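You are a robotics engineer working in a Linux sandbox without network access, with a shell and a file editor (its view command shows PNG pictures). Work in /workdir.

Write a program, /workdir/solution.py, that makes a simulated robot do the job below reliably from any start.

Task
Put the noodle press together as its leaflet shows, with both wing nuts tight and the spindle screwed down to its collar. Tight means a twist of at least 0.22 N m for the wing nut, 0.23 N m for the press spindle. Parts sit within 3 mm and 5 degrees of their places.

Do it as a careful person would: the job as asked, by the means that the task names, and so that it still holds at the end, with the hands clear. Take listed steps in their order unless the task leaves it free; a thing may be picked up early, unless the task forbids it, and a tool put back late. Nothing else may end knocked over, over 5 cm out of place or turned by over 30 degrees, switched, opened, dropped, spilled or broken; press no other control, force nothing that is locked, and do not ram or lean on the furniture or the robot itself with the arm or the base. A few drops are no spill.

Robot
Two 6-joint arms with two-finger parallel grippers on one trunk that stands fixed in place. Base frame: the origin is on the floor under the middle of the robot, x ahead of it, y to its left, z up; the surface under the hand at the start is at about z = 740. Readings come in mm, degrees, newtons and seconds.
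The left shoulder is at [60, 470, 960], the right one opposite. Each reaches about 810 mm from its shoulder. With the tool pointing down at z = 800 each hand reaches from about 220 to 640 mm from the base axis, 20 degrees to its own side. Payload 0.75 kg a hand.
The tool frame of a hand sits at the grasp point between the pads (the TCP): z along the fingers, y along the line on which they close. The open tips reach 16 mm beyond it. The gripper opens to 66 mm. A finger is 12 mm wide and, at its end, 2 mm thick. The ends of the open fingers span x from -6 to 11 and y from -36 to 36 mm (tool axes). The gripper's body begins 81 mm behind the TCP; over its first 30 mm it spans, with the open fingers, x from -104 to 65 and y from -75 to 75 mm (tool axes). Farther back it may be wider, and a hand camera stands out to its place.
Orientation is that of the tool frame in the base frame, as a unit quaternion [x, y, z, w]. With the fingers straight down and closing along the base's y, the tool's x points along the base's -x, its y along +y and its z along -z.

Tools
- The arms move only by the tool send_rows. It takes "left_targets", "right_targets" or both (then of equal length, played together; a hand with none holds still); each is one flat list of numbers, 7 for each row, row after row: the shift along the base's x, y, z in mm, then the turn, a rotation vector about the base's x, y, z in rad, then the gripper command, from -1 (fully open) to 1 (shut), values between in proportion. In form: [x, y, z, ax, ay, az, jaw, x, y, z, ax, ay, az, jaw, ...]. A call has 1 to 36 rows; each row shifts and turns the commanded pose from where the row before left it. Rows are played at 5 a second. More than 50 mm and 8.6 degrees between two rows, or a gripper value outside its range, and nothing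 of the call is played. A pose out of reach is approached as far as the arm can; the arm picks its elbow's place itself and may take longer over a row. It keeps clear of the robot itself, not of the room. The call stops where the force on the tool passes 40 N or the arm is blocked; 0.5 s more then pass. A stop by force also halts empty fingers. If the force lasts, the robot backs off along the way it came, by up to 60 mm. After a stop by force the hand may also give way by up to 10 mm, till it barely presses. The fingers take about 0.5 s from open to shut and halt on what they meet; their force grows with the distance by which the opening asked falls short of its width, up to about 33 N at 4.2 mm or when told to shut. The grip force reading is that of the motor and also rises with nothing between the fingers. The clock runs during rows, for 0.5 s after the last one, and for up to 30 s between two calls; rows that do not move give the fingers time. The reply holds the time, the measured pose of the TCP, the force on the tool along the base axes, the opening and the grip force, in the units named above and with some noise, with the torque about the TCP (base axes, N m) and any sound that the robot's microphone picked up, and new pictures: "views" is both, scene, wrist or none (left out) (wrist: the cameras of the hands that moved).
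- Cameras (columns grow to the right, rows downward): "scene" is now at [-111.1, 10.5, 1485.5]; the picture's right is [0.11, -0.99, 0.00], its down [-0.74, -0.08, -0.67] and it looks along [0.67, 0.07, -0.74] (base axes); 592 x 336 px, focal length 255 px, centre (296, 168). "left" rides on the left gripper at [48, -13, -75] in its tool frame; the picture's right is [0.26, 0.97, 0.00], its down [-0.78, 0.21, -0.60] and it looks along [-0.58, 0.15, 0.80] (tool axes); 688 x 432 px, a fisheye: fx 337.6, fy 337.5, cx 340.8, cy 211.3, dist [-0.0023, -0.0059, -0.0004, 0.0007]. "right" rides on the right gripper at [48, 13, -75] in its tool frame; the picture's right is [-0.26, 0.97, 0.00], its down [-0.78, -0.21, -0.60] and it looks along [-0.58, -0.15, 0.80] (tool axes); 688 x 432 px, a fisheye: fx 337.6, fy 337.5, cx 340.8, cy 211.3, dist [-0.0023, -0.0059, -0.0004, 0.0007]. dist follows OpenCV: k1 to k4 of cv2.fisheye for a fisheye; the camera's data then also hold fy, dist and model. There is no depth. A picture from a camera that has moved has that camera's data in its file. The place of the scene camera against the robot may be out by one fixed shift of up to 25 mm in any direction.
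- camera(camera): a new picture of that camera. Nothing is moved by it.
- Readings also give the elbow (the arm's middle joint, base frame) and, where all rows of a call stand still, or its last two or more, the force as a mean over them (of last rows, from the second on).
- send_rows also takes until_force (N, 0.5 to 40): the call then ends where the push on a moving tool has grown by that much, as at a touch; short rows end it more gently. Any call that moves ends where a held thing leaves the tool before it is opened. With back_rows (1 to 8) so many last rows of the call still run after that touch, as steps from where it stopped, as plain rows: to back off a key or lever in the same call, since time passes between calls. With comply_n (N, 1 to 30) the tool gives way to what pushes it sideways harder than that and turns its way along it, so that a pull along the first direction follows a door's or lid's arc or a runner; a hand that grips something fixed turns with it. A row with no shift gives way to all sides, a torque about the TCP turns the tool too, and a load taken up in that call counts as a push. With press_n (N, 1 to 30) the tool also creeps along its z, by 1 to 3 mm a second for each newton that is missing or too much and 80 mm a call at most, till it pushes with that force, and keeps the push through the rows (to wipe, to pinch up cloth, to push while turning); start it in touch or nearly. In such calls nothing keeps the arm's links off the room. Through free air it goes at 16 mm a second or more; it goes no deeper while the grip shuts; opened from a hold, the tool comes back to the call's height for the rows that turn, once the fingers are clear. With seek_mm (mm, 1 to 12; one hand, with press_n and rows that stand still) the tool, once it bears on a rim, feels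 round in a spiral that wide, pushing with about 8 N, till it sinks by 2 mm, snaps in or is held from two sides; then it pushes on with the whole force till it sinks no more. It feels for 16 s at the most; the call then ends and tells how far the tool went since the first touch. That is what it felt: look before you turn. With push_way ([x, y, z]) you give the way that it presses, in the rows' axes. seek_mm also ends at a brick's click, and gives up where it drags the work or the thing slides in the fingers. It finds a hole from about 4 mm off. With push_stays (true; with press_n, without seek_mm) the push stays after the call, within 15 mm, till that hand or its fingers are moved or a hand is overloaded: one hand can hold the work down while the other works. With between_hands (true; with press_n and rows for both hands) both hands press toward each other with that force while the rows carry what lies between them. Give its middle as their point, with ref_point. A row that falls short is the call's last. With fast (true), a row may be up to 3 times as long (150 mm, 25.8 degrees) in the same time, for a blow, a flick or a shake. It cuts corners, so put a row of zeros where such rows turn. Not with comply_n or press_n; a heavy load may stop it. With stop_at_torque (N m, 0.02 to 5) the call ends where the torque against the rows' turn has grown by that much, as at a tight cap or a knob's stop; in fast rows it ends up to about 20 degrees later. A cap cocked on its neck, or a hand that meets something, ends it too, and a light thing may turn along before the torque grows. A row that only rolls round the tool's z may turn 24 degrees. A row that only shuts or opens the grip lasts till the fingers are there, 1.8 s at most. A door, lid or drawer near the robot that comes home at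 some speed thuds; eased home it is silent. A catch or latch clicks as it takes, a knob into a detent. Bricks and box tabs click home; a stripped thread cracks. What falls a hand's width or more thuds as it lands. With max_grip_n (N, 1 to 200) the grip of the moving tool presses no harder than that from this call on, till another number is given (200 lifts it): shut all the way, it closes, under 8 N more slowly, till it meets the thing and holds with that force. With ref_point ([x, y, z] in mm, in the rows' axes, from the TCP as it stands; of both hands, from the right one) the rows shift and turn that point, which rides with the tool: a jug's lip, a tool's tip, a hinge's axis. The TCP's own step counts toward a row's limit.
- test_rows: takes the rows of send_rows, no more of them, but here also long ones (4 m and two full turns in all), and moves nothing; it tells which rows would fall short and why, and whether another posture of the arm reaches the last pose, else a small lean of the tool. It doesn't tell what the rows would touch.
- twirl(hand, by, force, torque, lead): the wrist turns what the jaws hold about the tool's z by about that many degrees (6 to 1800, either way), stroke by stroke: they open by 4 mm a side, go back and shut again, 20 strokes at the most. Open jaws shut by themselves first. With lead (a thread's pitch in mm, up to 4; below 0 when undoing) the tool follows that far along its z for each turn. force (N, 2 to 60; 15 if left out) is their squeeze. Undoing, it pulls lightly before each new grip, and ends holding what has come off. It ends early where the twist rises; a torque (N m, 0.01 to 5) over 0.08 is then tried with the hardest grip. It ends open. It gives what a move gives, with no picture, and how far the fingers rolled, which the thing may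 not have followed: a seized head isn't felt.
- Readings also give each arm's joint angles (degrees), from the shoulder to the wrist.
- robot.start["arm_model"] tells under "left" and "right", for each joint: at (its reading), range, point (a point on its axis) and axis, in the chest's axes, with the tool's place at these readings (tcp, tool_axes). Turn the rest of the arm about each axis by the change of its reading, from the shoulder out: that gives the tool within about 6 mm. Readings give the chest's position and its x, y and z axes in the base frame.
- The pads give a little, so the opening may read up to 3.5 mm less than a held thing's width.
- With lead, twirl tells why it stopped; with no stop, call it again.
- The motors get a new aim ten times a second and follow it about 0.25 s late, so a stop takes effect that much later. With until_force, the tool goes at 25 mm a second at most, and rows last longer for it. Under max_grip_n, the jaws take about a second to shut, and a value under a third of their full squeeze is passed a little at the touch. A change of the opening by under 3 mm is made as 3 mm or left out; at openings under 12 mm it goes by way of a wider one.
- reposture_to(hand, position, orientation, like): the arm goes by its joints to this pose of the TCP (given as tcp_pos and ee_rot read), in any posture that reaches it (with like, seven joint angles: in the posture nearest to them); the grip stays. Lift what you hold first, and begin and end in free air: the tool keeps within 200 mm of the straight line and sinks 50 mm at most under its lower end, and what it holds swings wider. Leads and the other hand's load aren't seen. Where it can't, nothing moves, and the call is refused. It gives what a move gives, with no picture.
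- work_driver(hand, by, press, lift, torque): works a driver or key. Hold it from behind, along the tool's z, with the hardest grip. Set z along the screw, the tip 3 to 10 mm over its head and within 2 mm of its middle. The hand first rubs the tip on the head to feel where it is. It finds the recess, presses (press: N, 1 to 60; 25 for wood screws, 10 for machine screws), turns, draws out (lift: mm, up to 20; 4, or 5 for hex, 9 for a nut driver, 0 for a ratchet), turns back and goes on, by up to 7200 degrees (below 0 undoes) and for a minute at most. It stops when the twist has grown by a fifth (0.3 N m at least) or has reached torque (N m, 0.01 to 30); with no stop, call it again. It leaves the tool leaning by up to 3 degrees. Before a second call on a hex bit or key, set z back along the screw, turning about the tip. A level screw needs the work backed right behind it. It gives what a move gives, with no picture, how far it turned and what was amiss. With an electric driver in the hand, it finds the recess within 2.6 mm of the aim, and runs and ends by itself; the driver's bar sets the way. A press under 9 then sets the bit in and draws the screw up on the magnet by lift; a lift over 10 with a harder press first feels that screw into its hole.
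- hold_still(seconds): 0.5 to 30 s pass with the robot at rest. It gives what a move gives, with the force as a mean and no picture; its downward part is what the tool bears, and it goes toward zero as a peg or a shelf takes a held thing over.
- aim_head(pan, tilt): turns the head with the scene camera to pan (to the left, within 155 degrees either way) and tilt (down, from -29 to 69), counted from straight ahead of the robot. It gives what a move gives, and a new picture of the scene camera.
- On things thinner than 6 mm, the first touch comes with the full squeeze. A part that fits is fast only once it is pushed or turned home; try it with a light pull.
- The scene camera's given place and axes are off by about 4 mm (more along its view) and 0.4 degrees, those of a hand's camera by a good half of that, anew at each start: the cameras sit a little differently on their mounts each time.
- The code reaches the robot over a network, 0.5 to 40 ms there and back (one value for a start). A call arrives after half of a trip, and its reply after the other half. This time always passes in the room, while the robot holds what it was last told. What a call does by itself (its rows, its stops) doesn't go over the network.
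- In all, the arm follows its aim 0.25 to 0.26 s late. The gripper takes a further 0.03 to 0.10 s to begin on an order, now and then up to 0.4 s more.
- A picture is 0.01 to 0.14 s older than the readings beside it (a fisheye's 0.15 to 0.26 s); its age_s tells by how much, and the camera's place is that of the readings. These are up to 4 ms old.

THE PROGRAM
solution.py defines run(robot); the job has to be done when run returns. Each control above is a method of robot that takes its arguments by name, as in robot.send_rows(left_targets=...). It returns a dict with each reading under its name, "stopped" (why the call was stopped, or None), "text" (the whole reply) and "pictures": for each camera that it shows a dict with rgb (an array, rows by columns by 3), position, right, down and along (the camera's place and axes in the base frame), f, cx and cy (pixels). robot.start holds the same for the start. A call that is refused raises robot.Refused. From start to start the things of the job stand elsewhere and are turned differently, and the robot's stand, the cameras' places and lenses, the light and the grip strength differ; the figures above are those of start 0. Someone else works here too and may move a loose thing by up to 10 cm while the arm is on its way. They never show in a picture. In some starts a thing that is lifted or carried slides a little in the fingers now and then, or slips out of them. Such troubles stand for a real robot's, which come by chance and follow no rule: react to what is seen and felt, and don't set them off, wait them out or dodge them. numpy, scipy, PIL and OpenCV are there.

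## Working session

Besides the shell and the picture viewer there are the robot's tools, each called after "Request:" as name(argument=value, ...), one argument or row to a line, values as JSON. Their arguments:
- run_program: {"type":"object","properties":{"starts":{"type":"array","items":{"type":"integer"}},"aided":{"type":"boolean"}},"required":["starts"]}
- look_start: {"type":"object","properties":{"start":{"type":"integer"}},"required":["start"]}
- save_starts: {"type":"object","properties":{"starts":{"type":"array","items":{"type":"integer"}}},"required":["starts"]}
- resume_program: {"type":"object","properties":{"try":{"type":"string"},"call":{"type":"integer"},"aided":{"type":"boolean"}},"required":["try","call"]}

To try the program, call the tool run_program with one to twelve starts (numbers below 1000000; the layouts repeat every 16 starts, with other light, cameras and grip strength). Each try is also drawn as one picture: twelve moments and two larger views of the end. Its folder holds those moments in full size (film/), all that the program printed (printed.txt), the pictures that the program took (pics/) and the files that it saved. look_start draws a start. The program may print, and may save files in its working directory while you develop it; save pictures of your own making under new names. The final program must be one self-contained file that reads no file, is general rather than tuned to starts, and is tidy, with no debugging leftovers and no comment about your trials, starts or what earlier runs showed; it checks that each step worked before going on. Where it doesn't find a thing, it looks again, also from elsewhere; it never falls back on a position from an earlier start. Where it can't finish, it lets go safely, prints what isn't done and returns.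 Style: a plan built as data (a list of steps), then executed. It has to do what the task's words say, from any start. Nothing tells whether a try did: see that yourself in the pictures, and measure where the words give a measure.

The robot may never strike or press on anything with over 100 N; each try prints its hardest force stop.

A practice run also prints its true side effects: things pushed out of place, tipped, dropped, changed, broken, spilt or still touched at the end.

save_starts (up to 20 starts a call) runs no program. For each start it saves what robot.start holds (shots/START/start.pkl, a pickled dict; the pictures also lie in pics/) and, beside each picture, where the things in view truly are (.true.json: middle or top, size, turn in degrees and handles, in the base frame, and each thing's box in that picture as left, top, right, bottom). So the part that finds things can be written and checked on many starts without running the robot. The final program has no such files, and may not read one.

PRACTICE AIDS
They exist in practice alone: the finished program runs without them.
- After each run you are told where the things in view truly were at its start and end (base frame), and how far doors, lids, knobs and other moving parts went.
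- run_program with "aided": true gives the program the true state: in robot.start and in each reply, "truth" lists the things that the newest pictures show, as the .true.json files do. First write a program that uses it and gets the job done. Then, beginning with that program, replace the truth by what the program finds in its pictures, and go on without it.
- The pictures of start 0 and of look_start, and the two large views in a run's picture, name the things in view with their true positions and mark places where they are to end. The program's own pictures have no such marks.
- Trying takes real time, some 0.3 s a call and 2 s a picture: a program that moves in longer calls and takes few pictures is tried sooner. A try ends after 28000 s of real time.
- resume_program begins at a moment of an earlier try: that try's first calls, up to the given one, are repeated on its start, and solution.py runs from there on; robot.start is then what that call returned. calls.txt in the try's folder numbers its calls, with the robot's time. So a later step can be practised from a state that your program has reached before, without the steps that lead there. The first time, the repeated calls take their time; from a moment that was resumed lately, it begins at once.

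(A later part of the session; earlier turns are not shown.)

```bash
cd /workdir && cat src/g_room.py src/h_rig.py
```

```text
# ---------------------------------------------------------------- collisions
ROOMY = 15.0  # clearances are only told up to this


class Cloud:
    """Points on a moving thing, each with the margin that it should keep, sorted into small groups."""

    def __init__(self, points, margins):
        groups = [np.c_[points, np.broadcast_to(margins, len(points))]]
        while len(groups[0]) > 24:
            groups = [half for g in groups for half in np.array_split(g[np.argsort(g[:, np.ptp(g[:, :3], axis=0).argmax()])], 2)]
        self.groups = np.array([np.resize(g, (len(groups[0]), 4)) for g in groups])
        self.centres = self.groups[..., :3].mean(1)
        self.radii = (np.linalg.norm(self.groups[..., :3] - self.centres[:, None], axis=2) + self.groups[..., 3]).max(1)
        self.centre = self.centres.mean(0)
        self.radius = (np.linalg.norm(self.centres - self.centre, axis=1) + self.radii).max()

    def clearance(self, poses, bodies):
        """For each of many poses, the least room left between the points and the (shape, pose) bodies."""
        least = np.full(len(poses), ROOMY)
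        middles = poses[:, :3, :3] @ self.centre + poses[:, :3, 3]
        for shape, T in bodies:
            near = np.flatnonzero((shape.distance(apply(inv(T), middles)) < self.radius + ROOMY) & (least > -ROOMY))
            if not len(near):
                continue
            local = inv(T) @ poses[near]
            turn, shift = np.swapaxes(local[:, :3, :3], 1, 2), local[:, None, :3, 3]
            bound = shape.distance((self.centres @ turn + shift).reshape(-1, 3)).reshape(len(near), -1) - self.radii
            m, k = np.nonzero(bound < least[near, None])
            if len(m):
                points = self.groups[k, :, :3] @ turn[m] + shift[m]
                gaps = shape.distance(points.reshape(-1, 3)).reshape(len(m), -1) - self.groups[k, :, 3]
                np.minimum.at(least, near[m], gaps.min(1))
        return least


def finger_cloud(shape):
    fine, coarse = shape.surface(3.0), shape.surface(6.0)
    points = np.vstack([fine[fine[:, 2] > -12], coarse[coarse[:, 2] <= -12]])
    return Cloud(points, 1.0 + 0.05 * (16 - points[:, 2]))


FINGER_CLOUDS = {side: finger_cloud(shape) for side, shape in FINGERS.items()}
PALM_CLOUD = Cloud(PALM.surface(6.0), 2.0)
FOREARM_CLOUD = Cloud(np.linspace(0, FOREARM, 16)[:, None] * Z, 45.0)
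PART_CLOUDS = {kind: Cloud(shape.surface(7.0), 2.0) for kind, shape in KIT.items() if kind not in ("board", "base", "stand")}


def hand_bodies(tool, opening):
    return [(PALM, tool)] + [(FINGERS[side], tool @ pose(side * opening / 2 * Y)) for side in (1, -1)]


def hand_clearance(forearms, tools, opening, bodies):
    """The room that the fingers have, and the room that the rest of the arm has."""
    apart = np.zeros_like(tools)
    apart[:, :3, 3] = tools[:, :3, 1] * np.reshape(opening, (-1, 1)) / 2
    gaps = [FINGER_CLOUDS[side].clearance(tools + side * apart, bodies) for side in (1, -1)]
    return np.array([np.minimum(*gaps), np.minimum(PALM_CLOUD.clearance(tools, bodies), FOREARM_CLOUD.clearance(forearms, bodies))])


def strain(q):
    """How awkward postures are: 0 at ease, infinite where they mustn't be used."""
    degrees = np.degrees(q)
    block_inward = np.maximum(np.cos(q[..., 5]) * -1, 0)
    room = np.stack([(degrees[..., 2] - 29) / 20, (degrees[..., 4] - 14) / 20, (120 - 22 * block_inward - degrees[..., 4]) / 12,
                     (np.degrees(np.minimum(q - JOINT_LOW, JOINT_HIGH - q)) / [20, 6, 20, 20, 20, 20]).min(-1) - 0.15], -1)
    return np.where(room.min(-1) < 0, np.inf, np.sum(np.maximum(1 - room, 0) ** 2, -1))


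LEVERS = np.array([500, 500, 400, 150, 200, 80.0])  # about how many mm a joint moves the hand for each radian


def stretch(a, b, step=10.0):
    """Postures on the straight way from a to b in joint space."""
    return np.linspace(a, b, 2 + int(np.linalg.norm((b - a) * LEVERS) / step))


def find_way(start, goal, free):
    """Postures to pass on the way from start to goal, or None. free(postures) tells which are allowed."""
    if free(stretch(start, goal)).all():
        return [start, goal]
    random = np.random.default_rng(0)
    trees = [[(start, None)], [(goal, None)]]

    def grow(tree, target):
        k = np.argmin(np.linalg.norm((np.array([node[0] for node in tree]) - target) * LEVERS, axis=1))
        way = stretch(tree[k][0], target)
        ok = free(way)
        last = len(way) - 1 if ok.all() else np.argmin(ok) - 2
        if last > 0:
            tree.append((way[last], k))
        return tree[-1][0] if last > 0 else None, ok.all()

    def branch(tree):
        way, k = [], len(tree) - 1
        while k is not None:
            way.append(tree[k][0])
            k = tree[k][1]
        return way

    for turn in range(400):
        raised = np.radians([0, -12, 0, 0, 0, 0])
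        target = start + random.random() * (goal - start) + raised + random.normal(size=6) * (60 + turn) / LEVERS
        reached, _ = grow(trees[turn % 2], target)
        if reached is not None and grow(trees[1 - turn % 2], reached)[1]:
            way = branch(trees[0])[::-1] + branch(trees[1])[1:]
            short = [way[0]]
            while len(way) > 1:
                k = next(k for k in range(len(way) - 1, 0, -1) if k == 1 or free(stretch(way[0], way[k])).all())
                way = way[k:]
                short.append(way[0])
            return short
    return None


# -------------------------------------------------------- the robot, as a rig
FULL_OPENING = 66.0


class Setback(Exception):
    """Something didn't go as planned; the step may be tried again."""


class Blocked(Setback):
    """There is no free way."""


class Arm:
    """An arm's readings, and what it was last told.

    aim is where the joints would be if nothing held the hand back. They sag under the arm's weight, and friction
    leaves each of them short by its play; side (-1 to 1) is where in the play it stands. bias is what else is amiss.
    """
    PLAY = np.radians([0.29, 0.08, 0.45, 0.18, 0.05, 0.40])
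    SWING = np.radians([0.7, 1.0, 0.8, 1.0, 0.8, 0.8])  # a turn that surely frees a joint
    STIFFNESS = np.array([43, 265, 227, 10, 37, 10.4])  # N m for each radian
    WEIGHT = np.array([0, 13.1, 7.3, 0, 0, 0])  # N at the wrist that the motors leave to each joint's stiffness

    def __init__(self, hand, reply):
        self.hand = hand
        self.q = self.aim = read_joints(hand, reply)
        self.side, self.bias = np.zeros(6), np.zeros(6)
        self.opening, self.width = FULL_OPENING, reply[hand + "_gripper_width"]
        self.held, self.held_width = None, 0.0
        self.lens = View(reply["pictures"][hand])
        self.lens.pose = inv(forward(hand, self.q)) @ self.lens.pose
        self.mounts = [self.lens.pose]  # readings of the camera's pose in the tool frame
        self.asked = self.command()

    def sees(self, points):
        """Which points (in the tool frame) the camera has in view, past the open fingers."""
        flat, eye = points.reshape(-1, 3), self.lens.pose[:3, 3]
        free = np.isinf(self.lens.cast([(*body, 2.0) for body in hand_bodies(np.eye(4), FULL_OPENING)[1:]], unit(flat - eye))[0])
        return (free & self.lens.inside(self.lens.project(flat), 15)).reshape(points.shape[:-1])

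    def command(self):
        """The pose to ask for, so that the joints come to rest at their aim."""
        tools = forward(self.hand, self.aim + 1e-4 * np.eye(7, 6))
        tip, wrist = (10 * (z[:6] - z[6]) for z in (tools[:, 2, 3], tools[:, 2, 3] - TOOL * tools[:, 2, 2]))
        torque = self.WEIGHT * wrist + 0.8 * (tip - wrist) + 0.5 * bool(self.held) * tip
        play = self.PLAY + np.radians([0, 1.5, 0, 0, 0, 0]) * np.abs(wrist)
        return forward(self.hand, self.aim + self.bias + torque / self.STIFFNESS + play * self.side)

    def rows(self, path):
        """Rows that take the joints along a path of postures."""
        rows = []
        for q in path:
            moves = np.abs(q - self.aim) * LEVERS > 0.12
            self.side, self.aim = np.where(moves, np.sign(q - self.aim), self.side), np.where(moves, q, self.aim)
            before, self.asked = self.asked, self.command()
            rows.append([*difference(self.asked, before), 1 - 2 * self.opening / FULL_OPENING])
        return rows

    def learn(self):
        """Puts what the joints fell short by, in free air, down to bias."""
        self.bias, self.aim = self.bias + self.aim - self.q, self.q

    def relax(self):
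        """From the next row on, the arm stays where it is and pushes nowhere."""
        self.aim, self.side = self.q, np.zeros(6)


def eased(length, step):
    """Shares of a way that start and end slowly and are at most one step apart."""
    n = int(np.ceil(length / step)) + 2 * (length > 0.5 * step) + (length == 0)
    speeds = np.minimum(np.minimum(np.arange(1, n + 1), np.arange(n, 0, -1) ** 1.5), 3)
    return np.cumsum(speeds) / speeds.sum()


def between(A, B, shares):
    """Poses on the straight way from A to B."""
    d = difference(B, A)
    return np.array([pose(A[:3, 3] + s * d[:3], Rotation.from_rotvec(s * d[3:]).as_matrix() @ A[:3, :3]) for s in shares])


class Rig:
    """Moves the arms, takes pictures, and keeps what is believed about the robot and the things around it."""

    def __init__(self, robot):
        self.robot, self.reply = robot, robot.start
        self.arms = {hand: Arm(hand, robot.start) for hand in HANDS}
        self.belief = Belief()
        self.keep_out = []  # (shape, pose) of spaces that the arms stay out of

    def call(self, name, **arguments):
        self.reply = getattr(self.robot, name)(**arguments)
        for hand, arm in self.arms.items():
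            q, arm.width = read_joints(hand, self.reply), self.reply[hand + "_gripper_width"]
            if np.abs(q - arm.q).max() > 1e-3:
                self.belief.moved(hand, np.linalg.norm(q - arm.q))
            arm.q = q
        return self.reply

    # Where things are.
    def tool(self, hand, x=None):
        return self.belief.tool(hand, self.arms[hand].q, x)

    def where(self, name, x=None):
        carrier = self.belief.carrier(name)
        frame = np.eye(4) if carrier is None else self.tool(carrier, x) if carrier in HANDS else self.where(carrier, x)
        return frame @ self.belief.local(name, x)

    def grip(self, hand):
        """The held part's pose in the tool frame."""
        return self.belief.local(self.arms[hand].held)

    def bodies(self, but=()):
        return [(shape_of(name), self.where(name)) for name in self.belief.anchors if name not in but]

    def arm_bodies(self, hand):
        arm = self.arms[hand]
        forearm, tool = self.belief.links(hand, arm.q)
        upper = pose(shoulder(hand), align(Z, forearm[:3, 3] - shoulder(hand)))
        return hand_bodies(tool, arm.width) + [(LINK, forearm), (LINK, upper)]

    def clearance(self, hand, opening=None, bodies=None):
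        """A function that tells the room which an arm, with what it holds, has in each of some postures."""
        arm = self.arms[hand]
        bodies = bodies or self.keep_out + self.bodies([arm.held]) + self.arm_bodies(other(hand))

        def room(q):
            forearms, tools = self.belief.links(hand, q)
            least = hand_clearance(forearms, tools, opening or (arm.width if arm.held else max(arm.opening, 1)), bodies).min(0)
            if arm.held:
                least = np.minimum(least, PART_CLOUDS[kind_of(arm.held)].clearance(tools @ self.grip(hand), bodies))
            return least

        return room

    # Moving.
    def send(self, hand, rows, **options):
        """True if the rows were played to their end."""
        arm = self.arms[hand]
        for part in np.array_split(rows, (len(rows) + 35) // 36):
            reply = self.call("send_rows", **{hand + "_targets": part.ravel().tolist()}, **options)
            if reply["stopped"] or "out of reach" in reply["text"] or "press_n" in options:
                arm.relax()
                arm.asked = arm.command()
                return False
        return True

    def play(self, hand, path, still=1, touching=False, **options):
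        """Sends an arm along a path. True if it wasn't stopped. With touching, a lag is put down to contact."""
        arm = self.arms[hand]
        done = self.send(hand, arm.rows([*path] + [path[-1] if len(path) else arm.aim] * still), **options)
        if done and not touching and len(path):
            arm.learn()
        return done

    def travel(self, hand, goal, speed=40.0):
        """Takes an arm to a posture, round all that is in the way."""
        arm = self.arms[hand]
        ends, room = np.array([arm.aim, goal]), self.clearance(hand)
        room_at_ends = room(ends) - 0.5

        def free(q):
            away = np.linalg.norm((q[:, None] - ends) * LEVERS, axis=2)
            needed = np.minimum((room_at_ends + 0.1 * away).min(1), ROOMY - 1)
            return (room(q) > needed) & (np.isfinite(strain(q)) | (away.min(1) < 60))

        way = find_way(arm.aim, goal, free)
        if way is None:
            raise Blocked("no free way for the %s arm" % hand)
        path = []
        for a, b in zip(way, way[1:]):
            tools = forward(hand, np.linspace(a, b, 11))
            steps = np.array([difference(B, A) for A, B in zip(tools, tools[1:])])
            length = 10 * max(np.linalg.norm(steps[:, :3], axis=1).max(), 380 * np.linalg.norm(steps[:, 3:], axis=1).max())
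            path += [a + s * (b - a) for s in eased(length, speed)]
        if not self.play(hand, path):
            raise Setback("the %s arm was stopped on its way" % hand)

    def line(self, hand, goal, speed=15.0):
        """The path that takes the tool straight to a pose."""
        start = self.belief.tool(hand, self.arms[hand].aim)
        d = difference(goal, start)
        length = max(np.linalg.norm(d[:3]), 200 * np.linalg.norm(d[3:]))
        return self.belief.joints(hand, between(start, goal, eased(length, speed)))

    def glide(self, hand, goal, speed=15.0, **options):
        return self.play(hand, self.line(hand, goal, speed), **options)

    def settle(self, hand, goal, within=1.2, tries=5, back=Z):
        """Brings the tool to a pose in free air. Each try comes in the same way, so that friction errs alike."""
        arm, q = self.arms[hand], self.belief.joints(hand, goal)
        away = self.belief.joints(hand, shifted(goal, 12 * back)) - q
        away = np.where(away < 0, -1, 1) * np.maximum(np.abs(away), arm.SWING)
        for _ in range(tries):
            d = difference(goal, self.tool(hand))
            height = d[:3] @ back
            if np.linalg.norm(d[:3] - height * back) < within and abs(height) < 2 * within and np.linalg.norm(d[3:]) < within / 80:
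                return True
            self.play(hand, [(arm.aim + q + away) / 2] + [q + share * away for share in (1, 1, 0.75, 0.5, 0.3, 0.15, 0.05, 0)])
        return False

    def fingers(self, hand, opening, **options):
        arm = self.arms[hand]
        arm.relax()
        rows = arm.rows([arm.aim])
        arm.opening = float(np.clip(opening, 0, FULL_OPENING))
        self.send(hand, rows + arm.rows([arm.aim] * 2), **options)

    # Looking.
    def picture(self, camera, reply=None):
        """A view whose camera(x) gives its camera's pose for a state x of the belief."""
        if reply is None and camera == "scene":
            reply = self.robot.camera(camera=camera)
        elif reply is None:
            self.play(camera, [], views="wrist")
            reply = self.reply
        view, belief = View(reply["pictures"][camera]), self.belief
        view.owner, view.found, view.tried = camera, {}, {}
        if camera == "scene":
            read = view.pose
            view.camera = lambda x: read @ twist(belief.part(camera, "mount", x))
        else:
            q, mounts = self.arms[camera].q, self.arms[camera].mounts
            mounts.append(inv(forward(camera, q)) @ view.pose)
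            mount = mounts[0] @ twist(np.mean([untwist(inv(mounts[0]) @ T) for T in mounts], 0))
            view.camera = lambda x: belief.tool(camera, q, x) @ mount @ twist(belief.part(camera, "mount", x))
        return self.place(view)

    def place(self, view):
        view.pose = view.camera(self.belief.x)
        view.blockers = [(shape, T, 2.5) for hand in HANDS for shape, T in self.arm_bodies(hand)
                         if hand != view.owner or shape in FINGERS.values()]
        return view

    def gauge(self, view):
        """Corrects the place of a hand's camera by the outline of its own, empty fingers."""
        hand = view.owner

        def measure(spread):
            fit = Fit([view], hand_bodies(self.tool(hand), self.arms[hand].width)[1:], self.tool(hand), spread).search()
            return fit if fit.share > 0.5 else None

        view.blockers = []
        fit = self.belief.observe(lambda x: inv(view.camera(x)) @ self.tool(hand, x), measure)
        self.place(view)
        return fit

    def see(self, view, name):
        """Corrects the belief by what a view shows of a thing. Gives the fit, or None if it didn't show."""
        shape = shape_of(name)

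        def frame(x):
            return self.where(name, x) @ pose(shape.centre)

        def measure(spread):
            fit = Fit([view], [(shape, self.where(name))], frame(None), spread, self.bodies([name])).search()
            view.tried[name] = fit
            return fit if fit.support > (25 if name in ("base", "board") else 10) and fit.share > 0.27 and fit.z @ fit.z < 25 else None

        view.found[name] = self.belief.observe(lambda x: inv(view.camera(x)) @ frame(x), measure)
        self.place(view)
        return view.found[name]

    def look(self, camera, *names):
        """Takes a picture, and corrects the belief by the base and by the named things in it."""
        view = self.picture(camera)
        for name in ("base", *names):
            self.see(view, name)
        return view


def other(hand):
    return HANDS[1 - HANDS.index(hand)]
```

```bash
cd /workdir && cat src/i_grasps.py src/j_layout.py src/k_steps.py
```

```text
# -------------------------------------------------------------------- grasps
PAD = np.array([3.5, 0, 8.0])  # the middle of a finger's end, in the tool frame
GRASP = np.dtype([("tool", float, (4, 4)), ("cost", float), ("width", float), ("opening", float), ("fits", bool)])
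STOP_OVER = 2.5  # the cost of setting a part down on the way


def spins(count):
    return np.array([pose(R=rot(Z, 360 * k / count)) for k in range(count)])


def pinches(points, width, opening, leans, closing=X, approach=-Z, fits=True):
    """Grasps in a part's frame: the pads at one of the (x, y, z, cost) points, the tool leaning about the closing line."""
    leans = sorted({sign * lean for lean in leans for sign in (1, -1)})
    upright = np.c_[np.cross(closing, approach), closing, approach]
    return np.array([(pose(point[:3], rot(closing, lean) @ upright) @ pose(-PAD), point[3] + 0.3 * (lean / 60) ** 2, width, opening, fits)
                     for point in points for lean in leans], GRASP)


def lying(radius, middle):
    return pose(radius * Z, rot(X, 90)) @ pose(-middle * Z)


class Handling:
    """How a kind of part is held and fitted.

    turns: how often it is alike in a full turn; length: given if its two ends are alike; rests: how it can lie, besides upright;
    entry: how far over its seat it begins to go in; falls: the least and the most that it may be let go over its seat;
    span: how far its holes are from its middle; elevation: from how high its going in is best seen; slack: its play in its seat.
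    """

    def __init__(self, kind, grasps, turns, entry, elevation, slack, falls=(0, 0), span=0, length=0, rests=()):
        grasps = np.concatenate(grasps)
        self.grasps = grasps[PALM_CLOUD.clearance(grasps["tool"], [(KIT[kind], np.eye(4))]) > 4]
        self.turns, self.entry, self.elevation, self.falls, self.span = turns, entry, elevation, falls, span
        self.play = spread_of((slack, slack, 0.5), (0.3, 0.3, 0.3))
        self.likes = spins(turns)
        if length:
            self.likes = np.vstack([self.likes, self.likes @ about(length / 2 * Z, rot(X, 180))])
        self.rests = [np.eye(4), *rests]


def nut_grasps():
    """By the wings' tips; or, only to move it, by the hub's faces or from a corner of the hub to a corner of a wing."""
    return ([pinches([(0, y, 16, 0.2 * abs(y)) for y in (-3, 0, 3)], 40, 56, range(0, 151, 5))]
            + [pinches([(0, 4, 6, 0.5)], 12, 42, range(0, 56, 5), closing, -Y, False) for closing in (Z, -Z)]
            + [pinches([(-5.5 * side, 3, 10.9, 0.9 + abs(angle - 37) / 20)], 36.3, 54, range(0, 61, 5),
                       flip * rot(Y, side * angle) @ X, -Y, False) for side in (1, -1) for flip in (1, -1) for angle in (27, 37, 47)])


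HANDLING = {kind: Handling(kind, **how) for kind, how in {
    "cradle": dict(grasps=[pinches([(x, 0, z, 0.1 * (z - 10)) for x in (-27.6, 27.6) for z in (10.5, 12.5)], 6.7, 26, range(0, 51, 5))],
                   turns=2, entry=135, elevation=10, slack=0.3, falls=(0, 100), span=70),
    "die": dict(grasps=[pinches([(0, 0, 19, 0)], 58, 66, range(0, 71, 5)),
                        pinches([(x, 0, 21, 0.8) for x in (-27, 27)], 4, 20, range(0, 56, 5), fits=False)],
                turns=24, entry=8, elevation=22, slack=0.4),
    "barrel": dict(grasps=[pinches([(0, 0, 63, 0), (0, 0, 50, 0.1)], 48.8, 66, range(0, 91, 10))],
                   turns=24, entry=15.5, elevation=20, slack=1.0, length=75, rests=[lying(24.4, 37.5)]),
    "piston": dict(grasps=[pinches([(0, 0, 52, 0)], 41, 58, range(0, 91, 10))],
                   turns=24, entry=75, elevation=18, slack=0.6, falls=(36, 42), rests=[lying(20.5, 29)]),
    "sleeve": dict(grasps=[pinches([(0, 0, 76, 0), (0, 0, 60, 0.2)], 21.4, 38, range(0, 91, 10))],
                   turns=24, entry=121, elevation=10, slack=0.6, falls=(0, 30), length=90, rests=[lying(10.7, 45)]),
    "bar": dict(grasps=[pinches([(0, y, 12, (y / 50) ** 2) for y in range(-45, 46, 15)], 32, 50, range(0, 56, 5))],
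                turns=2, entry=31, elevation=10, slack=0.3, span=70),
    "nut": dict(grasps=nut_grasps(), turns=2, entry=8, elevation=12, slack=0.3, falls=(0, 2), rests=[lying(9, 11)]),
    "spindle": dict(grasps=[pinches([(0, y, 73, abs(y) / 50) for y in (-15, 0, 15)], 16, 34, range(0, 56, 5))],
                    turns=2, entry=8, elevation=25, slack=0.3),
}.items()}


def ease(rig, hand, parts, grasps, rises, bodies, slack=np.inf):
    """What it costs to hold parts at these poses by these grasps, at each of some rises and those before it.

    The result is rises x parts x grasps. The fingers are open by the slack, or as for taking the part.
    """
    tools = (parts[:, None] @ grasps["tool"]).reshape(-1, 4, 4)
    opening = np.tile(np.minimum(grasps["opening"], grasps["width"] + slack), len(parts))
    cost, room = np.where(tools[:, 2, 2] < -0.1, 0.0, np.inf), np.full((2, len(tools)), ROOMY)
    first, costs = None, []
    for rise in rises:
        q = rig.belief.joints(hand, pose(rise * Z) @ tools)
        first = q if first is None else first
        cost = np.maximum(cost, strain(q) + np.where(np.abs(q - first).max(1) < 1.2, 0, np.inf))
        ok = np.flatnonzero(np.isfinite(cost) & (room.min(0) > 0))
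        if len(ok):
            room[:, ok] = np.minimum(room[:, ok], hand_clearance(*rig.belief.links(hand, q[ok]), opening[ok], bodies))
        costs.append(np.where(room.min(0) > 0, cost + 0.8 * np.exp(-np.maximum(room, 0) / [[2], [6]]).sum(0), np.inf))
    return np.reshape(costs, (len(rises), len(parts), len(grasps)))


class Carry:
    """A way to move a part: with this hand, taking it as if it stood at start, by this grasp, to end.

    fall is how far over its seat it is let go, or None if end is only a stop-over; retreat is how far the hand then rises.
    """

    def __init__(self, cost, name, hand, start, grasp, end, fall=None):
        self.cost, self.name, self.hand, self.start, self.grasp, self.end, self.fall = cost, name, hand, start, grasp, end, fall
        self.retreat = 30 if fall is None else max(HANDLING[kind_of(name)].entry - fall, 25)


def lift_for(rig, name):
    """How far a part has to be lifted straight up to be free."""
    cloud, bodies = PART_CLOUDS[kind_of(name)], rig.bodies(but=[name])
    rises = np.arange(25, 170, 5.0)
    room = cloud.clearance(np.array([shifted(rig.where(name), rise * Z) for rise in rises]), bodies)
    return rises[np.argmax(room > 10)]


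def plan_carry(rig, name, seat, spots):
    """The best way to bring a part to its seat or, failing that, to a spot from which it can be brought there."""
    how, bodies = HANDLING[kind_of(name)], rig.keep_out + rig.bodies(but=[name])
    grasps, starts, ends = how.grasps, rig.where(name) @ how.likes, seat @ spins(2 if kind_of(name) in ("cradle", "bar") else 24)
    rises = np.linspace(max(lift_for(rig, name), 55), 0, 4)
    taking = {hand: ease(rig, hand, starts, grasps, rises, bodies)[-1] + grasps["cost"] for hand in HANDS}
    falls = np.unique(np.linspace(*how.falls, 1 + int(np.ceil(np.ptp(how.falls) / 10))))[::-1]
    rises = np.r_[np.arange(how.entry + 20, falls[0] + 5, -25), falls]
    putting = {hand: ease(rig, hand, ends, grasps, rises, bodies, 10)[-len(falls):] + (falls - falls[-1])[:, None, None] / 50
               + np.where(grasps["fits"], 0, np.inf) for hand in HANDS}
    plans = []
    for hand in HANDS:
        cost = taking[hand].min(0) + putting[hand]
        f, e, k = np.unravel_index(cost.argmin(), cost.shape)
        plans.append(Carry(cost[f, e, k], name, hand, starts[taking[hand][:, k].argmin()], grasps[k], ends[e], falls[f]))
    takes = {hand: cheapest(taking[hand].min(0)) for hand in HANDS}
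    onward_costs = {hand: putting[hand].min((0, 1)) + grasps["cost"] for hand in HANDS}
    puts = {hand: cheapest(onward_costs[hand], 100) for hand in HANDS}
    for spot in spots:
        if min(plan.cost for plan in plans) < STOP_OVER + 1 or not any(map(len, takes.values())):
            break
        for rest in how.rests:
            rests = pose(spot) @ spins(1 if how.turns > 2 and rest is how.rests[0] else 24) @ rest
            rests = rests[has_room(rig, name, rests)]
            if not len(rests):
                continue

            def there(hand, chosen):
                alike = (rests[:, None] @ how.likes).reshape(-1, 4, 4)
                return ease(rig, hand, alike, grasps[chosen], (50, 0), bodies)[-1].reshape(len(rests), len(how.likes), -1)

            onward = np.min([(there(hand, puts[hand]) + onward_costs[hand][puts[hand]]).min((1, 2), initial=np.inf) for hand in HANDS], 0)
            for hand in filter(lambda hand: len(takes[hand]), HANDS):
                cost = there(hand, takes[hand]) + taking[hand].min(0)[takes[hand]] + onward[:, None, None] + STOP_OVER
                r, s, k = np.unravel_index(cost.argmin(), cost.shape)
                best = takes[hand][k]
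                plans.append(Carry(cost[r, s, k], name, hand, starts[taking[hand][:, best].argmin()], grasps[best], rests[r] @ how.likes[s]))
    return min(plans, key=lambda plan: plan.cost)


def cheapest(costs, most=24):
    order = np.argsort(costs)[:most]
    return order[np.isfinite(costs[order])]


def has_room(rig, name, poses):
    """Whether a part at these poses lies wholly on the board, clear of all else."""
    corners = (inv(rig.where("board")) @ poses)[:, :2] @ np.c_[shape_of(name).corners, np.ones(len(shape_of(name).corners))].T
    on_board = np.all(np.abs(corners).max(2) < KIT["board"].corners.max(0)[:2] - 6, 1)
    return on_board & (PART_CLOUDS[kind_of(name)].clearance(poses, rig.keep_out[1:] + rig.bodies(but=(name, "board"))) > 8)


def free_spots(rig, name, count=4):
    """Places on the board for a stop-over, within easy reach of both hands and with room around them."""
    board = rig.where("board")
    grid = apply(board, [(x, y, 0) for x in range(-135, 136, 15) for y in range(-340, 341, 20)])
    grid = grid[np.any([has_room(rig, name, np.array([pose(p) @ spin for p in grid])) for spin in spins(4)[:2]], 0)]
    bodies = rig.keep_out[1:] + rig.bodies(but=(name, "board"))
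    room = np.min([shape.distance(apply(inv(T), grid + lift * Z)) for shape, T in bodies for lift in (5, 15)], 0)
    far = np.max([np.linalg.norm(grid - shoulder(hand), axis=1) for hand in HANDS], 0)
    score = np.minimum(room, 70) - 0.3 * np.maximum(far - 580, 0)
    for _ in range(count if len(grid) else 0):
        spot = grid[score.argmax()]
        score = score - 1000 * (np.linalg.norm(grid - spot, axis=1) < 80)
        yield spot


# ---------------------------------------------------------------- the bench
BOARD_TOP, TABLE_TOP = 752.0, 740.0
ROD = 70.0
SEATS = {  # where each part ends, from the middle of the base's underside
    "cradle": (0, 0, 75), "die": (0, 0, 81), "barrel": (0, 0, 89.5), "piston": (0, 0, 89.5),
    "sleeve left": (0, ROD, 89), "sleeve right": (0, -ROD, 89), "bar": (0, 0, 179),
    "nut left": (0, ROD, 202), "nut right": (0, -ROD, 202), "spindle": (0, 0, 187)}


def keep_out_zones(base):
    """The table, the robot's own deck and arm mounts, and what lies beyond the board's far and left edges."""
    leaflet, heap = Shape(), Shape()
    leaflet.hull(np.array([(x, y, z) for y in (-300, 340) for x, z in ((185, -12), (400, -12), (250, 260), (400, 260))]), WHITE)
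    heap.drum(95, -12, 135, RED, (167, 530))
    zones = [(block((-300, -1200, 640), (1200, 1200, TABLE_TOP)), np.eye(4)), (block((-300, -620, 640), (180, 620, 840)), np.eye(4)),
             (leaflet, base), (heap, base)]
    return zones + [(block((-75, -75, -130), (75, 75, 50)), pose(shoulder(hand))) for hand in HANDS]


# ------------------------------------------------------- looking with a hand
def rest_posture(hand):
    return np.radians([-10 if hand == "left" else 10, -25, 115, 0, 80, 0])


def park(rig, hand):
    if np.linalg.norm((rig.arms[hand].q - rest_posture(hand)) * LEVERS) > 60:
        rig.travel(hand, rest_posture(hand))


def go(rig, hand, tool, onward=(), speed=40.0):
    """Takes a hand to a pose. First the other arm makes way, if it is near that pose or the onward ones."""
    postures = rig.belief.joints(hand, np.array([tool, *onward]))
    if rig.clearance(hand, bodies=rig.arm_bodies(other(hand)))(postures).min() < ROOMY:
        park(rig, other(hand))
    try:
        rig.travel(hand, postures[0], speed)
    except Blocked:
        park(rig, other(hand))
        rig.travel(hand, postures[0], speed)


def vantage(rig, hand, point, elevation, distance, across=None, but=()):
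    """A posture in which a hand's camera has a free view of a point, and of as much of the base as it can.

    If it can be, the view is across a given direction.
    """
    arm = rig.arms[hand]
    grid = np.meshgrid(np.arange(0, 360, 20), np.minimum(elevation + np.array([-10, 0, 12, 25]), 88),
                       distance * np.array([1, 1.25, 1.6, 2.1]), [18, 36, 54], np.arange(0, 360, 30))
    azimuth, up, far, aim, roll = (g.ravel() for g in grid)
    R = Rotation.from_euler("ZYZ", np.c_[azimuth, -90 - up, roll], degrees=True).as_matrix()
    eyes = point - far[:, None] * R[:, :, 2]
    tools = np.tile(np.eye(4), (len(R), 1, 1))
    tools[:, :3, :3] = R @ turns(1, np.radians(aim))
    tools[:, :3, 3] = eyes - tools[:, :3, :3] @ arm.mounts[0][:3, 3]
    q = rig.belief.joints(hand, tools)
    cost = strain(q) + 2 * np.log(far / distance) + ((up - elevation) / 25) ** 2 + np.linalg.norm((q - arm.q) * LEVERS, axis=1) / 1500
    if across is not None:
        cost += 2.5 * (unit(R[:, :2, 2]) @ unit(across[:2])) ** 2
    order = np.argsort(cost)[:min(1500, np.isfinite(cost).sum())]
    order = order[rig.clearance(hand, FULL_OPENING)(q[order]) > ROOMY - 1]
    if not len(order):
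        raise Setback("no place to look from")
    for shape, T in rig.arm_bodies(other(hand)) + rig.keep_out + rig.bodies(but=["base", "board", *but]):
        for offset in 8 * np.vstack([np.eye(3)[:2], -np.eye(3)[:2]]):
            depth = shape.cast(apply(inv(T), point + offset), unit(eyes[order] - point) @ T[:3, :3], 2.0)[0]
            cost[order] += 0.6 * (depth < far[order])
    marks = apply(rig.where("base"), [(x, y, 18) for x in (-60, 60) for y in (-105, 0, 105)] + [(0, y, z) for y in (-70, 70) for z in (70, 200)])
    marks = np.vstack([point + 15 * np.vstack([np.eye(3), -np.eye(3)]), marks])
    shown = arm.sees(np.einsum("nkj,nji->nki", marks - tools[order, None, :3, 3], tools[order, :3, :3]))
    cost[order] -= 0.3 * shown[:, :6].sum(1) + 0.12 * shown[:, 6:].sum(1)
    return q[order[cost[order].argmin()]]


def look_from(rig, hand, posture, *names):
    rig.arms[hand].opening = FULL_OPENING
    rig.travel(hand, posture)
    return rig.look(hand, *names)


# ---------------------------------------------------- taking and setting down
class Lost(Setback):
    """A part isn't where it was believed to be."""


def resting_spread(name, mm, degrees):
    """How far off a part that rests on the bench may be."""
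    return spread_of((mm, mm, 0.4), (0.4, 0.4, degrees))


def refind(rig, hand, name):
    if not rig.look(hand, "board", name).found[name]:
        raise Lost("the %s is not where it was" % name)


def headroom(name, part, tool):
    """How far a tool has to rise for its fingertips to be over the part."""
    return apply(part, shape_of(name).corners)[:, 2].max() - apply(tool, PAD)[2] + 15


def take(rig, plan):
    name, hand, arm = plan.name, plan.hand, rig.arms[plan.hand]
    held = inv(rig.where(name)) @ plan.start @ plan.grasp["tool"]

    def target(rise):
        return shifted(rig.where(name) @ held, rise * Z)

    above, lift = headroom(name, rig.where(name), target(0)), lift_for(rig, name)
    arm.opening = plan.grasp["opening"]
    go(rig, hand, target(above + 30), [target(0)])
    rig.belief.loosen(name, "pose", resting_spread(name, 3, 6))
    refind(rig, hand, name)
    rig.glide(hand, target(above + 2))
    refind(rig, hand, name)
    rig.settle(hand, target(above - 3), 1.5, 4)
    rig.glide(hand, target(1), 6.0, touching=True)
    if np.linalg.norm(rig.tool(hand)[:3, 3] - target(0)[:3, 3]) > 2:
        rig.glide(hand, target(8), 6.0)
        rig.settle(hand, target(0.5), 1.0, 2)
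    rig.fingers(hand, 0)
    if not -5 < arm.width - plan.grasp["width"] < 5 or arm.width < 1:
        rig.fingers(hand, plan.grasp["opening"])
        rig.glide(hand, target(above + 30))
        raise Lost("the fingers missed the " + name)
    grip = inv(rig.tool(hand)) @ rig.where(name) @ held @ inv(plan.grasp["tool"])
    off = untwist(pose(-PAD) @ grip @ plan.grasp["tool"] @ pose(PAD)) * [1, 0, 1, 0, 1, 0]
    arm.held, arm.held_width = name, arm.width
    rig.belief.put(name, hand, pose(PAD) @ twist(off) @ pose(-PAD) @ inv(plan.grasp["tool"]), spread_of((1.5, 0.4, 1.5), (2, 4, 2)), PAD)
    arm.relax()
    rig.glide(hand, shifted(rig.tool(hand), (lift + 5) * Z), 10.0)


def check_grip(rig, hand, *names):
    """Looks at the part in a hand, which may have slid in the fingers."""
    arm = rig.arms[hand]
    name = arm.held
    rig.belief.loosen(name, "pose", spread_of((1, 0.1, 1), (0.5, 2, 0.5)))
    view = rig.look(hand, name, *names)
    if arm.width > max(arm.held_width - 8, 1):
        if view.found[name]:
            return
        rig.belief.loosen(name, "pose", spread_of((6, 1, 6), (4, 14, 4)))
        if rig.see(view, name):
            return
    raise Lost("the %s has slipped" % name)


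def let_go(rig, plan, carrier, T, spread):
    """Opens the fingers and lifts them off the part, which is then believed to be at T on the carrier."""
    hand, arm = plan.hand, rig.arms[plan.hand]
    above = headroom(plan.name, rig.where(plan.name), rig.tool(hand))
    rig.fingers(hand, min(plan.grasp["width"] + 12, plan.grasp["opening"]))
    arm.held = None
    rig.belief.put(plan.name, carrier, T, spread)
    arm.relax()
    rig.glide(hand, shifted(rig.tool(hand), (max(above, plan.retreat) + 10) * Z), 10.0)


def set_down(rig, plan):
    """Puts the held part down at its stop-over."""
    name, hand = plan.name, plan.hand
    tool = plan.end @ plan.grasp["tool"]
    go(rig, hand, shifted(tool, 40 * Z), [tool], 30.0)
    check_grip(rig, hand, "board")
    level = plan.end @ inv(rig.grip(hand))
    if np.isfinite(strain(rig.belief.joints(hand, level))) and angle_between(level[:3, 2], tool[:3, 2]) < 10:
        tool = level
    tool = shifted(tool, (rig.where("board")[2, 3] - lowest(name, tool @ rig.grip(hand))) * Z)
    rig.glide(hand, shifted(tool, 8 * Z), 10.0)
    rig.glide(hand, shifted(tool, -3 * Z), 3.0, touching=True)
    let_go(rig, plan, None, plan.end, resting_spread(name, 4, 8))


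def lowest(name, T):
    return apply(T, shape_of(name).corners)[:, 2].min()


# -------------------------------------------------------------------- fitting
SUPPORTS = {"die": "cradle", "barrel": "die", "piston": "barrel", "spindle": "bar"}


class Fitting:
    """Brings a held part to its seat."""

    def __init__(self, rig, plan):
        self.rig, self.plan, self.name, self.hand = rig, plan, plan.name, plan.hand
        self.how = HANDLING[kind_of(plan.name)]
        self.support = SUPPORTS.get(kind_of(plan.name), "base")
        self.end = inv(rig.where("base")) @ plan.end
        self.onlooker = other(plan.hand)

    def seat(self, x=None):
        """The seat, centred on what bears the part."""
        base = self.rig.where("base", x)
        off = apply(inv(base) @ self.rig.where(self.support, x), shape_of(self.support).centre) * [1, 1, 0]
        return base @ shifted(self.end, off)

    def target(self, rise):
        return shifted(self.seat(), rise * Z) @ inv(self.rig.grip(self.hand))

    def offset(self, x=None):
        return inv(self.seat(x)) @ self.rig.where(self.name, x)

    def rise(self):
        return self.offset()[2, 3]

    def seen(self):
        return [self.name] + [self.support] * (self.support != "base")

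    def doubt(self):
        """How unsure it is how the part lies over its seat: in mm, and in which direction."""
        covariance = self.rig.belief.doubt(self.offset)
        sizes, axes = np.linalg.eigh(covariance[:2, :2] + np.diag([covariance[5, 5] * self.how.span ** 2, 0]))
        return np.sqrt(sizes[1]), self.rig.where(self.name)[:3, :2] @ axes[:, 1]

    def survey(self, least, most):
        """Has the other hand look at part and seat, each time across the direction that is least sure."""
        for count in range(most):
            size, direction = self.doubt()
            if count >= least and size < 0.5:
                break
            point = self.seat()[:3, 3] + (self.how.entry + 6) * Z
            posture = vantage(self.rig, self.onlooker, point, self.how.elevation, 130 + self.how.span / 2, direction, self.seen())
            look_from(self.rig, self.onlooker, posture, *self.seen())

    def line_up(self):
        for _ in range(3):
            self.rig.settle(self.hand, self.target(self.how.entry + 5), 0.8, 4)
            self.rig.look(self.onlooker, *self.seen())
            off = self.offset()
            if np.hypot(*off[:2, 3]) + abs(rotvec(off)[2]) * self.how.span < 1.1:
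                break

    def enter(self, feeling):
        """Tries to start the part into its seat, straight or by feeling round for it. True if it went in."""
        rig, hand = self.rig, self.hand
        if feeling:
            rig.send(hand, rig.arms[hand].rows([rig.arms[hand].aim] * 2), press_n=2, seek_mm=4, push_way=[0, 0, -1])
        else:
            rig.glide(hand, self.target(self.how.entry - 10), 3.0, touching=True)
        return self.rise() < self.how.entry - 4.5

    def lower(self):
        """Slides the part down to where it is let go."""
        rig, hand, jams = self.rig, self.hand, 0
        goal = self.plan.fall - 3 * (self.plan.fall == 0)
        while self.rise() > self.plan.fall + 2.5 and jams < 3:
            rise = max(self.rise() - 30, goal)
            rig.glide(hand, self.target(rise), 8.0, touching=True)
            if self.rise() > rise + 8:
                jams += 1
                rig.glide(hand, self.target(min(self.rise() + 3, self.how.entry - 4)), 8.0, touching=True)
            elif rise == goal:
                break

    def run(self):
        rig, hand, hover = self.rig, self.hand, self.how.entry + 18
        go(rig, hand, self.target(hover), [self.target(self.plan.fall)], 30.0)
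        check_grip(rig, hand, *self.seen()[1:])
        for attempt in range(5):
            self.survey(1, 3)
            self.line_up()
            if self.enter(feeling=attempt % 2 == 1):
                break
            rig.glide(hand, self.target(hover), 8.0)
            self.jolted()
            check_grip(rig, hand, *self.seen()[1:])
        else:
            raise Setback("the %s won't go in" % self.name)
        self.lower()
        self.jolted()
        let_go(rig, self.plan, "base", inv(rig.where("base")) @ self.seat(), self.how.play)

    def jolted(self):
        """The press stands loose, so a push may have shifted it."""
        self.rig.belief.loosen("base", "pose", spread_of((0.7, 0.7, 0), (0, 0, 0.3)))
```

```bash
cd /workdir && cat exp/harness.py exp/e18.py exp/e17.py mk.sh
```

```text
# ---- development harness
import pickle, time, os, traceback
np.set_printoptions(precision=2, suppress=True, linewidth=200)
NAMES={'press base':'base','noodle press board':'board','drying stand':'stand','press spindle':'spindle','spacer sleeve':'sleeve','cradle plate':'cradle','cross bar':'bar','noodle die':'die','press barrel':'barrel','piston':'piston','wing nut':'nut'}
def truth_things(things):
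    out={}; multi={'sleeve':[],'nut':[]}
    for t in things:
        n=NAMES.get(t['name'])
        if not n: continue
        yaw=t['yaw']+90*(n in('base','board','stand','cradle','bar','spindle')); h=t['size'][2]
        T=pose(t['centre'],rot(Z,yaw)@rot(X,t['tilt']))@pose((0,0,-h/2 if n!='board' else 6))
        if t['tilt']==0 and n!='board': T[2,3]=t['foot_top_z'][0]
        if n in multi: multi[n].append(T)
        else: out[n]=(KIT[n],T)
    for n,L in multi.items():
        for side,T in zip(('left','right'),sorted(L,key=lambda T:-T[1,3])): out[n+' '+side]=(KIT[n],T)
    return out
DEV=dict(n=0,log=[])
_call=Rig.call
def call(self,name,**a):
    r=_call(self,name,**a); DEV['n']+=1
    DEV['log'].append((DEV['n'],name,a,{k:(v if k!='pictures' else {c:{x:y for x,y in p.items() if x!='rgb'} for c,p in v.items()}) for k,v in r.items()}))
    if r['stopped'] or 'out of reach' in r['text']: print(' #%d'%DEV['n'],name,'STOPPED',r['stopped'],[l for l in r['text'].split('\n') if 'reach' in l])
    snd=[l for l in r['text'].split('\n') if 'sound' in l or 'heard' in l]
    if snd: print(' #%d'%DEV['n'],snd)
    return r
Rig.call=call
def overlay(rig,view,tag=''):
    im=cv2.resize(np.clip(view.rgb,0,255).astype('uint8')[...,::-1],None,fx=2,fy=2,interpolation=cv2.INTER_CUBIC)
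    e=Edges(view,rig.bodies())
    if len(e):
        off,q=e.match(1.5)
        for p,o,qq in zip(e.uv,off,q): cv2.circle(im,tuple(int(x) for x in np.rint((p+0.5)*2-0.5)),1,(0,255,0) if qq*np.exp(-o*o/2)>0.3 else (255,0,255),-1)
    cv2.imwrite('ov%03d%s.jpg'%(DEV['n'],tag),im if view.owner=='scene' else im[::-1,::-1],[1,88])
def fs(f): return 'none' if f is None else '%.2f/%.0f z%.1f'%(f.share,f.support,np.linalg.norm(f.z))
def ps(T,ref=None):
    if ref is not None: T=inv(ref)@T
    return '%s %s'%(T[:3,3].round(1),np.degrees(rotvec(T)).round(1))
def truth_of(rig,name):
    return [(t['centre'],t['yaw'],t['tilt']) for t in rig.reply.get('truth',[]) if NAMES.get(t['name'])==kind_of(name)]
_look=Rig.look
def look(self,camera,*names):
    v=_look(self,camera,*names); s=' #%d look %s'%(DEV['n'],camera)
    for n,f in v.tried.items():
        s+=' | %s %s%s'%(n,fs(f),'' if v.found[n] else ' NO')
        if n not in('base','board'): s+=' mid %s %s'%(apply(self.where(n),shape_of(n).centre).round(1),near_truth(self,n))
    print(s); overlay(self,v); return v
Rig.look=look
def near_truth(rig,n):
    c=apply(rig.where(n),shape_of(n).centre); L=sorted(truth_of(rig,n),key=lambda t:np.linalg.norm(c-t[0]))
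    return 'T%s y%.0f t%.0f'%(np.array(L[0][0]).astype(int),L[0][1],L[0][2]) if L else ''
_settle=Rig.settle
def settle(self,hand,goal,within=1.2,tries=5,back=Z):
    errs=[]
    for _ in range(tries+1):
        d=difference(goal,self.tool(hand)); errs.append('%.1f|%.0f'%(np.linalg.norm(d[:3]-(d[:3]@back)*back),-d[:3]@back))
        if _==tries: ok=False; break
        ok=_settle(self,hand,goal,within,1,back)
        if ok: break
    print('    settle',' '.join(errs)); return ok
Rig.settle=settle
def checkpoint(rig,tag,**extra):
    st={k:v for k,v in rig.__dict__.items() if k not in('robot','reply','keep_out','arms','belief')}
    pickle.dump(dict(st=st,arms={h:{k:v for k,v in a.__dict__.items() if k!='lens'} for h,a in rig.arms.items()},belief=rig.belief.__dict__,n=DEV['n'],extra=extra),open('cp_%s.pkl'%tag,'wb'))
    print('CHECKPOINT',tag,'call',DEV['n'])
def restore(robot,path):
    c=pickle.load(open('/workdir/runs/'+path,'rb')); now=robot.start; robot.start=pickle.load(open('/workdir/shots/%d/start.pkl'%(int(path.split('start')[1].split('/')[0])%16),'rb')); rig=Rig(robot); robot.start=rig.reply=now; rig.__dict__.update(c['st'])
    for h,d in c['arms'].items(): rig.arms[h].__dict__.update(d)
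    for h,a in rig.arms.items():
        q=read_joints(h,robot.start)
        if np.abs(q-a.q).max()>0.02: a.q=a.aim=q; print('resynced',h)
    rig.belief.__dict__.update(c['belief']); DEV['n']=c['n']; rig.keep_out=keep_out_zones(rig.where('board'))
    return rig,c['extra']
def fill(rig,things):
    base=things['base'][1]; things['stand']=(None,base@pose((70,-255,0))); things['board']=(None,base); rig.keep_out=keep_out_zones(base)
    for n,(_,T) in things.items(): rig.belief.put(n,None,T,spread_of(0.01,0.001) if n in('base','board') else spread_of((1,1,0.4),(0.3,0.3,1)))
def truth_rig(robot):
    rig=Rig(robot); fill(rig,truth_things(robot.start['truth']))
    for h in HANDS:
        v=rig.picture(h,robot.start); g=rig.gauge(v); print(h,'gauge',fs(g),fs(rig.see(v,'base')),fs(rig.see(v,'board'))); overlay(rig,v,h)
    return rig
def run(robot):
    t=time.time()
    try: main(robot)
    except Exception: print(traceback.format_exc()[-1500:])
    pickle.dump(DEV['log'],open('log.pkl','wb')); print('real time %.0f s, calls %d'%(time.time()-t,DEV['n']))
def tell(p):
    G=p.grasp['tool']; a,b=p.start@G,p.end@G; pt=apply(G,PAD)
    return '%s %s %.1f%s pt%s w%.0f take %.0f/%.0f put %.0f/%.0f'%(p.name,p.hand[0],p.cost,' fall%.0f'%p.fall if p.fall is not None else ' VIA%s'%p.end[:3,3].round().astype(int),pt.round().astype(int),p.grasp['width'],angle_between(a[:3,2],-Z),yaw_of(-a[:3,2]),angle_between(b[:3,2],-Z),yaw_of(-b[:3,2]))
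def trace(cls,name,after):
    f=getattr(cls,name)
    def g(self,*a,**k):
        r=f(self,*a,**k); print('   ',name,after(self,r,*a,**k)); return r
    setattr(cls,name,g)
trace(Fitting,'enter',lambda s,r,feeling:'%s feel=%s off %s'%(r,feeling,ps(s.offset())))
trace(Fitting,'lower',lambda s,r:ps(s.offset()))
trace(Fitting,'line_up',lambda s,r:'%s doubt %.2f'%(ps(s.offset()),s.doubt()[0]))
def short(s):
    print(s); SHORT.append(s)
SHORT=[]
def assemble(rig,names):
    for name in names:
        for hop in range(3):
            t=time.time(); c0=rig.reply['clock']; plan=plan_carry(rig,name,rig.where('base')@pose(SEATS[name]),free_spots(rig,name)); print('PLAN',tell(plan),'%.0fs'%(time.time()-t))
            take(rig,plan); print('    width',rig.arms[plan.hand].width)
            if plan.fall is None: set_down(rig,plan); rig.look(plan.hand,'board',name); continue
            Fitting(rig,plan).run(); v=rig.look(plan.hand,name); print('DONE',name,'%.0f s sim %.0f real'%(rig.reply['clock']-c0,time.time()-t)); break
        checkpoint(rig,name.replace(' ','_'))
def main(robot):
    rig=truth_rig(robot); assemble(rig,['cradle','die','barrel','piston'])
def main(robot):
    rig,ex=restore(robot,'020_start10/cp_hover.pkl'); h=ex['h']; end=ex['end']; arm=rig.arms[h]; name=arm.held
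    def target(r,a=0): return rig.where('base')@pose(r*Z)@end@pose(R=rot(Z,a))@inv(rig.grip(h))
    rig.glide(h,target(-5),3,touching=True)
    T=rig.where(name); rig.fingers(h,50); arm.held=None; rig.belief.put(name,None,shifted(T,-3*Z),spread_of((0.5,0.5,2),(2,2,5))); arm.aim=arm.q
    rig.look(h,name)
    rig.glide(h,rig.tool(h)@pose(-35*Z),12)
    c=apply(T,(0,0,0)); out=unit((c-shoulder(h))*[1,1,0])
    def toolfor(tilt,up): return pose(rig.where(name)[:3,3]+up*Z,rot(np.cross(out,Z),tilt)@np.c_[-out,np.cross(Z,out),-Z])@pose(-16.3*Z)
    tilt=15
    q=rig.belief.joints(h,toolfor(tilt,12)); rolls=np.radians(np.arange(-175,5.)); Q=np.tile(q,(len(rolls),1)); Q[:,5]=rolls
    yy=rig.belief.tool(h,Q)[:,:3,1]; r0=rolls[np.abs(yy@rig.where(name)[:3,0]).argmin()]; print('roll',np.degrees(r0))
    q[5]=r0; G=rig.belief.tool(h,q)
    arm.opening=50; rig.travel(h,rig.belief.joints(h,shifted(G,25*Z))); rig.look(h,name)
    rig.settle(h,shifted(G,3*Z),1.5,3); rig.glide(h,G,3); print('at',ps(rig.tool(h),G))
    def roll(to,step,**k):
        a=arm.aim.copy(); path=[np.r_[a[:5],r] for r in np.linspace(a[5],to,2+int(abs(to-a[5])/np.radians(step)))[1:]]
        return rig.play(h,path,touching=True,**k)
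    e=min(r0+np.radians(250),np.radians(165))
    for k in range(4):
        t=time.time(); c0=rig.reply['clock']
        arm.opening=26; rig.play(h,[],still=2); w=arm.width
        ok=roll(e,8.4,stop_at_torque=0.3)
        print(k,ok,'w',w,arm.width,'lag',np.degrees(arm.aim-arm.q).round(1),np.round(rig.reply[h+'_wrist_torque'],2),ps(rig.tool(h),G)[:20])
        if not ok: break
        arm.opening=50; rig.play(h,[],still=1); roll(e-np.radians(225),20); print('   time',time.time()-t,rig.reply['clock']-c0)
        if k%2: rig.belief.loosen(name,'pose',spread_of((0,0,1.5),(0,0,20))); rig.look(h,name)
    checkpoint(rig,'turned',h=h)
#!/bin/sh
# mk.sh [exp file]: build solution.py from src (+ harness + experiment)
cd /workdir; if [ -n "$1" ]; then cat src/*.py exp/harness.py exp/$1.py > solution.py; else cat src/*.py > solution.py; fi; python3 -m py_compile solution.py && rm -rf __pycache__
```

```bash
cd /workdir && ls runs/026_start4 | head -80 | tr '\n' ' '; echo; tail -30 runs/026_start4/printed.txt; tail -8 runs/026_start4/calls.txt | cut -c1-250
```

```text
calls.txt cp_barrel.pkl cp_cradle.pkl cp_die.pkl film film.png log.pkl ov000left.jpg ov000right.jpg ov002.jpg ov004.jpg ov013.jpg ov016.jpg ov020.jpg ov022.jpg ov026.jpg ov036.jpg ov039.jpg ov041.jpg ov053.jpg ov056.jpg ov059.jpg ov063.jpg ov067.jpg ov069.jpg ov076.jpg ov080.jpg ov082.jpg ov087.jpg ov090.jpg ov092.jpg pics printed.txt solution.py 
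 #87 look left | base 0.66/171 z1.2 | barrel 0.43/130 z1.4 mid [408.6  39.3 878.9] T[409  39 881] y135 t0
DONE barrel 76 s sim 87 real
CHECKPOINT barrel call 87
PLAN piston l 0.3 fall42 pt[ 0  0 52] w41 take 10/-168 put 10/90 0s
 #90 look left | base 0.00/0 z0.0 NO | board 0.85/91 z0.4 | piston 0.76/104 z0.8 mid [524.4 381.7 780.9] T[524 381 781] y132 t0
 #92 look left | base 0.00/0 z0.0 NO | board 0.84/76 z0.4 | piston 0.76/128 z0.9 mid [524.3 381.7 780.8] T[524 381 781] y132 t0
    settle 1.5|5 0.5|1
    width 39.7
 #98 send_rows STOPPED stopped in row 9 (left hand): the held thing left the tool; the commanded pose is now the measured one []
Traceback (most recent call last):
  File "solution.py", line 1748, in run
    try: main(robot)
         ~~~~^^^^^^^
  File "solution.py", line 1774, in main
    rig=truth_rig(robot); assemble(rig,['cradle','die','barrel','piston'])
                          ~~~~~~~~^^^^^^^^^^^^^^^^^^^^^^^^^^^^^^^^^^^^^^^^
  File "solution.py", line 1771, in assemble
    Fitting(rig,plan).run(); v=rig.look(plan.hand,name); print('DONE',name,'%.0f s sim %.0f real'%(rig.reply['clock']-c0,time.time()-t)); break
    ~~~~~~~~~~~~~~~~~~~~~^^
  File "solution.py", line 1644, in run
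    go(rig, hand, self.target(hover), [self.target(self.plan.fall)], 30.0)
    ~~^^^^^^^^^^^^^^^^^^^^^^^^^^^^^^^^^^^^^^^^^^^^^^^^^^^^^^^^^^^^^^^^^^^^
  File "solution.py", line 1422, in go
    rig.travel(hand, postures[0], speed)
    ~~~~~~~~~~^^^^^^^^^^^^^^^^^^^^^^^^^^
  File "solution.py", line 1113, in travel
    raise Setback("the %s arm was stopped on its way" % hand)
<run_path>.Setback: the left arm was stopped on its way

real time 347 s, calls 98
91 277.1 s send_rows
92 277.8 s send_rows
93 280.5 s send_rows
94 282.3 s send_rows
95 283.6 s send_rows
96 285.3 s send_rows
97 292.3 s send_rows
98 295.1 s send_rows
```

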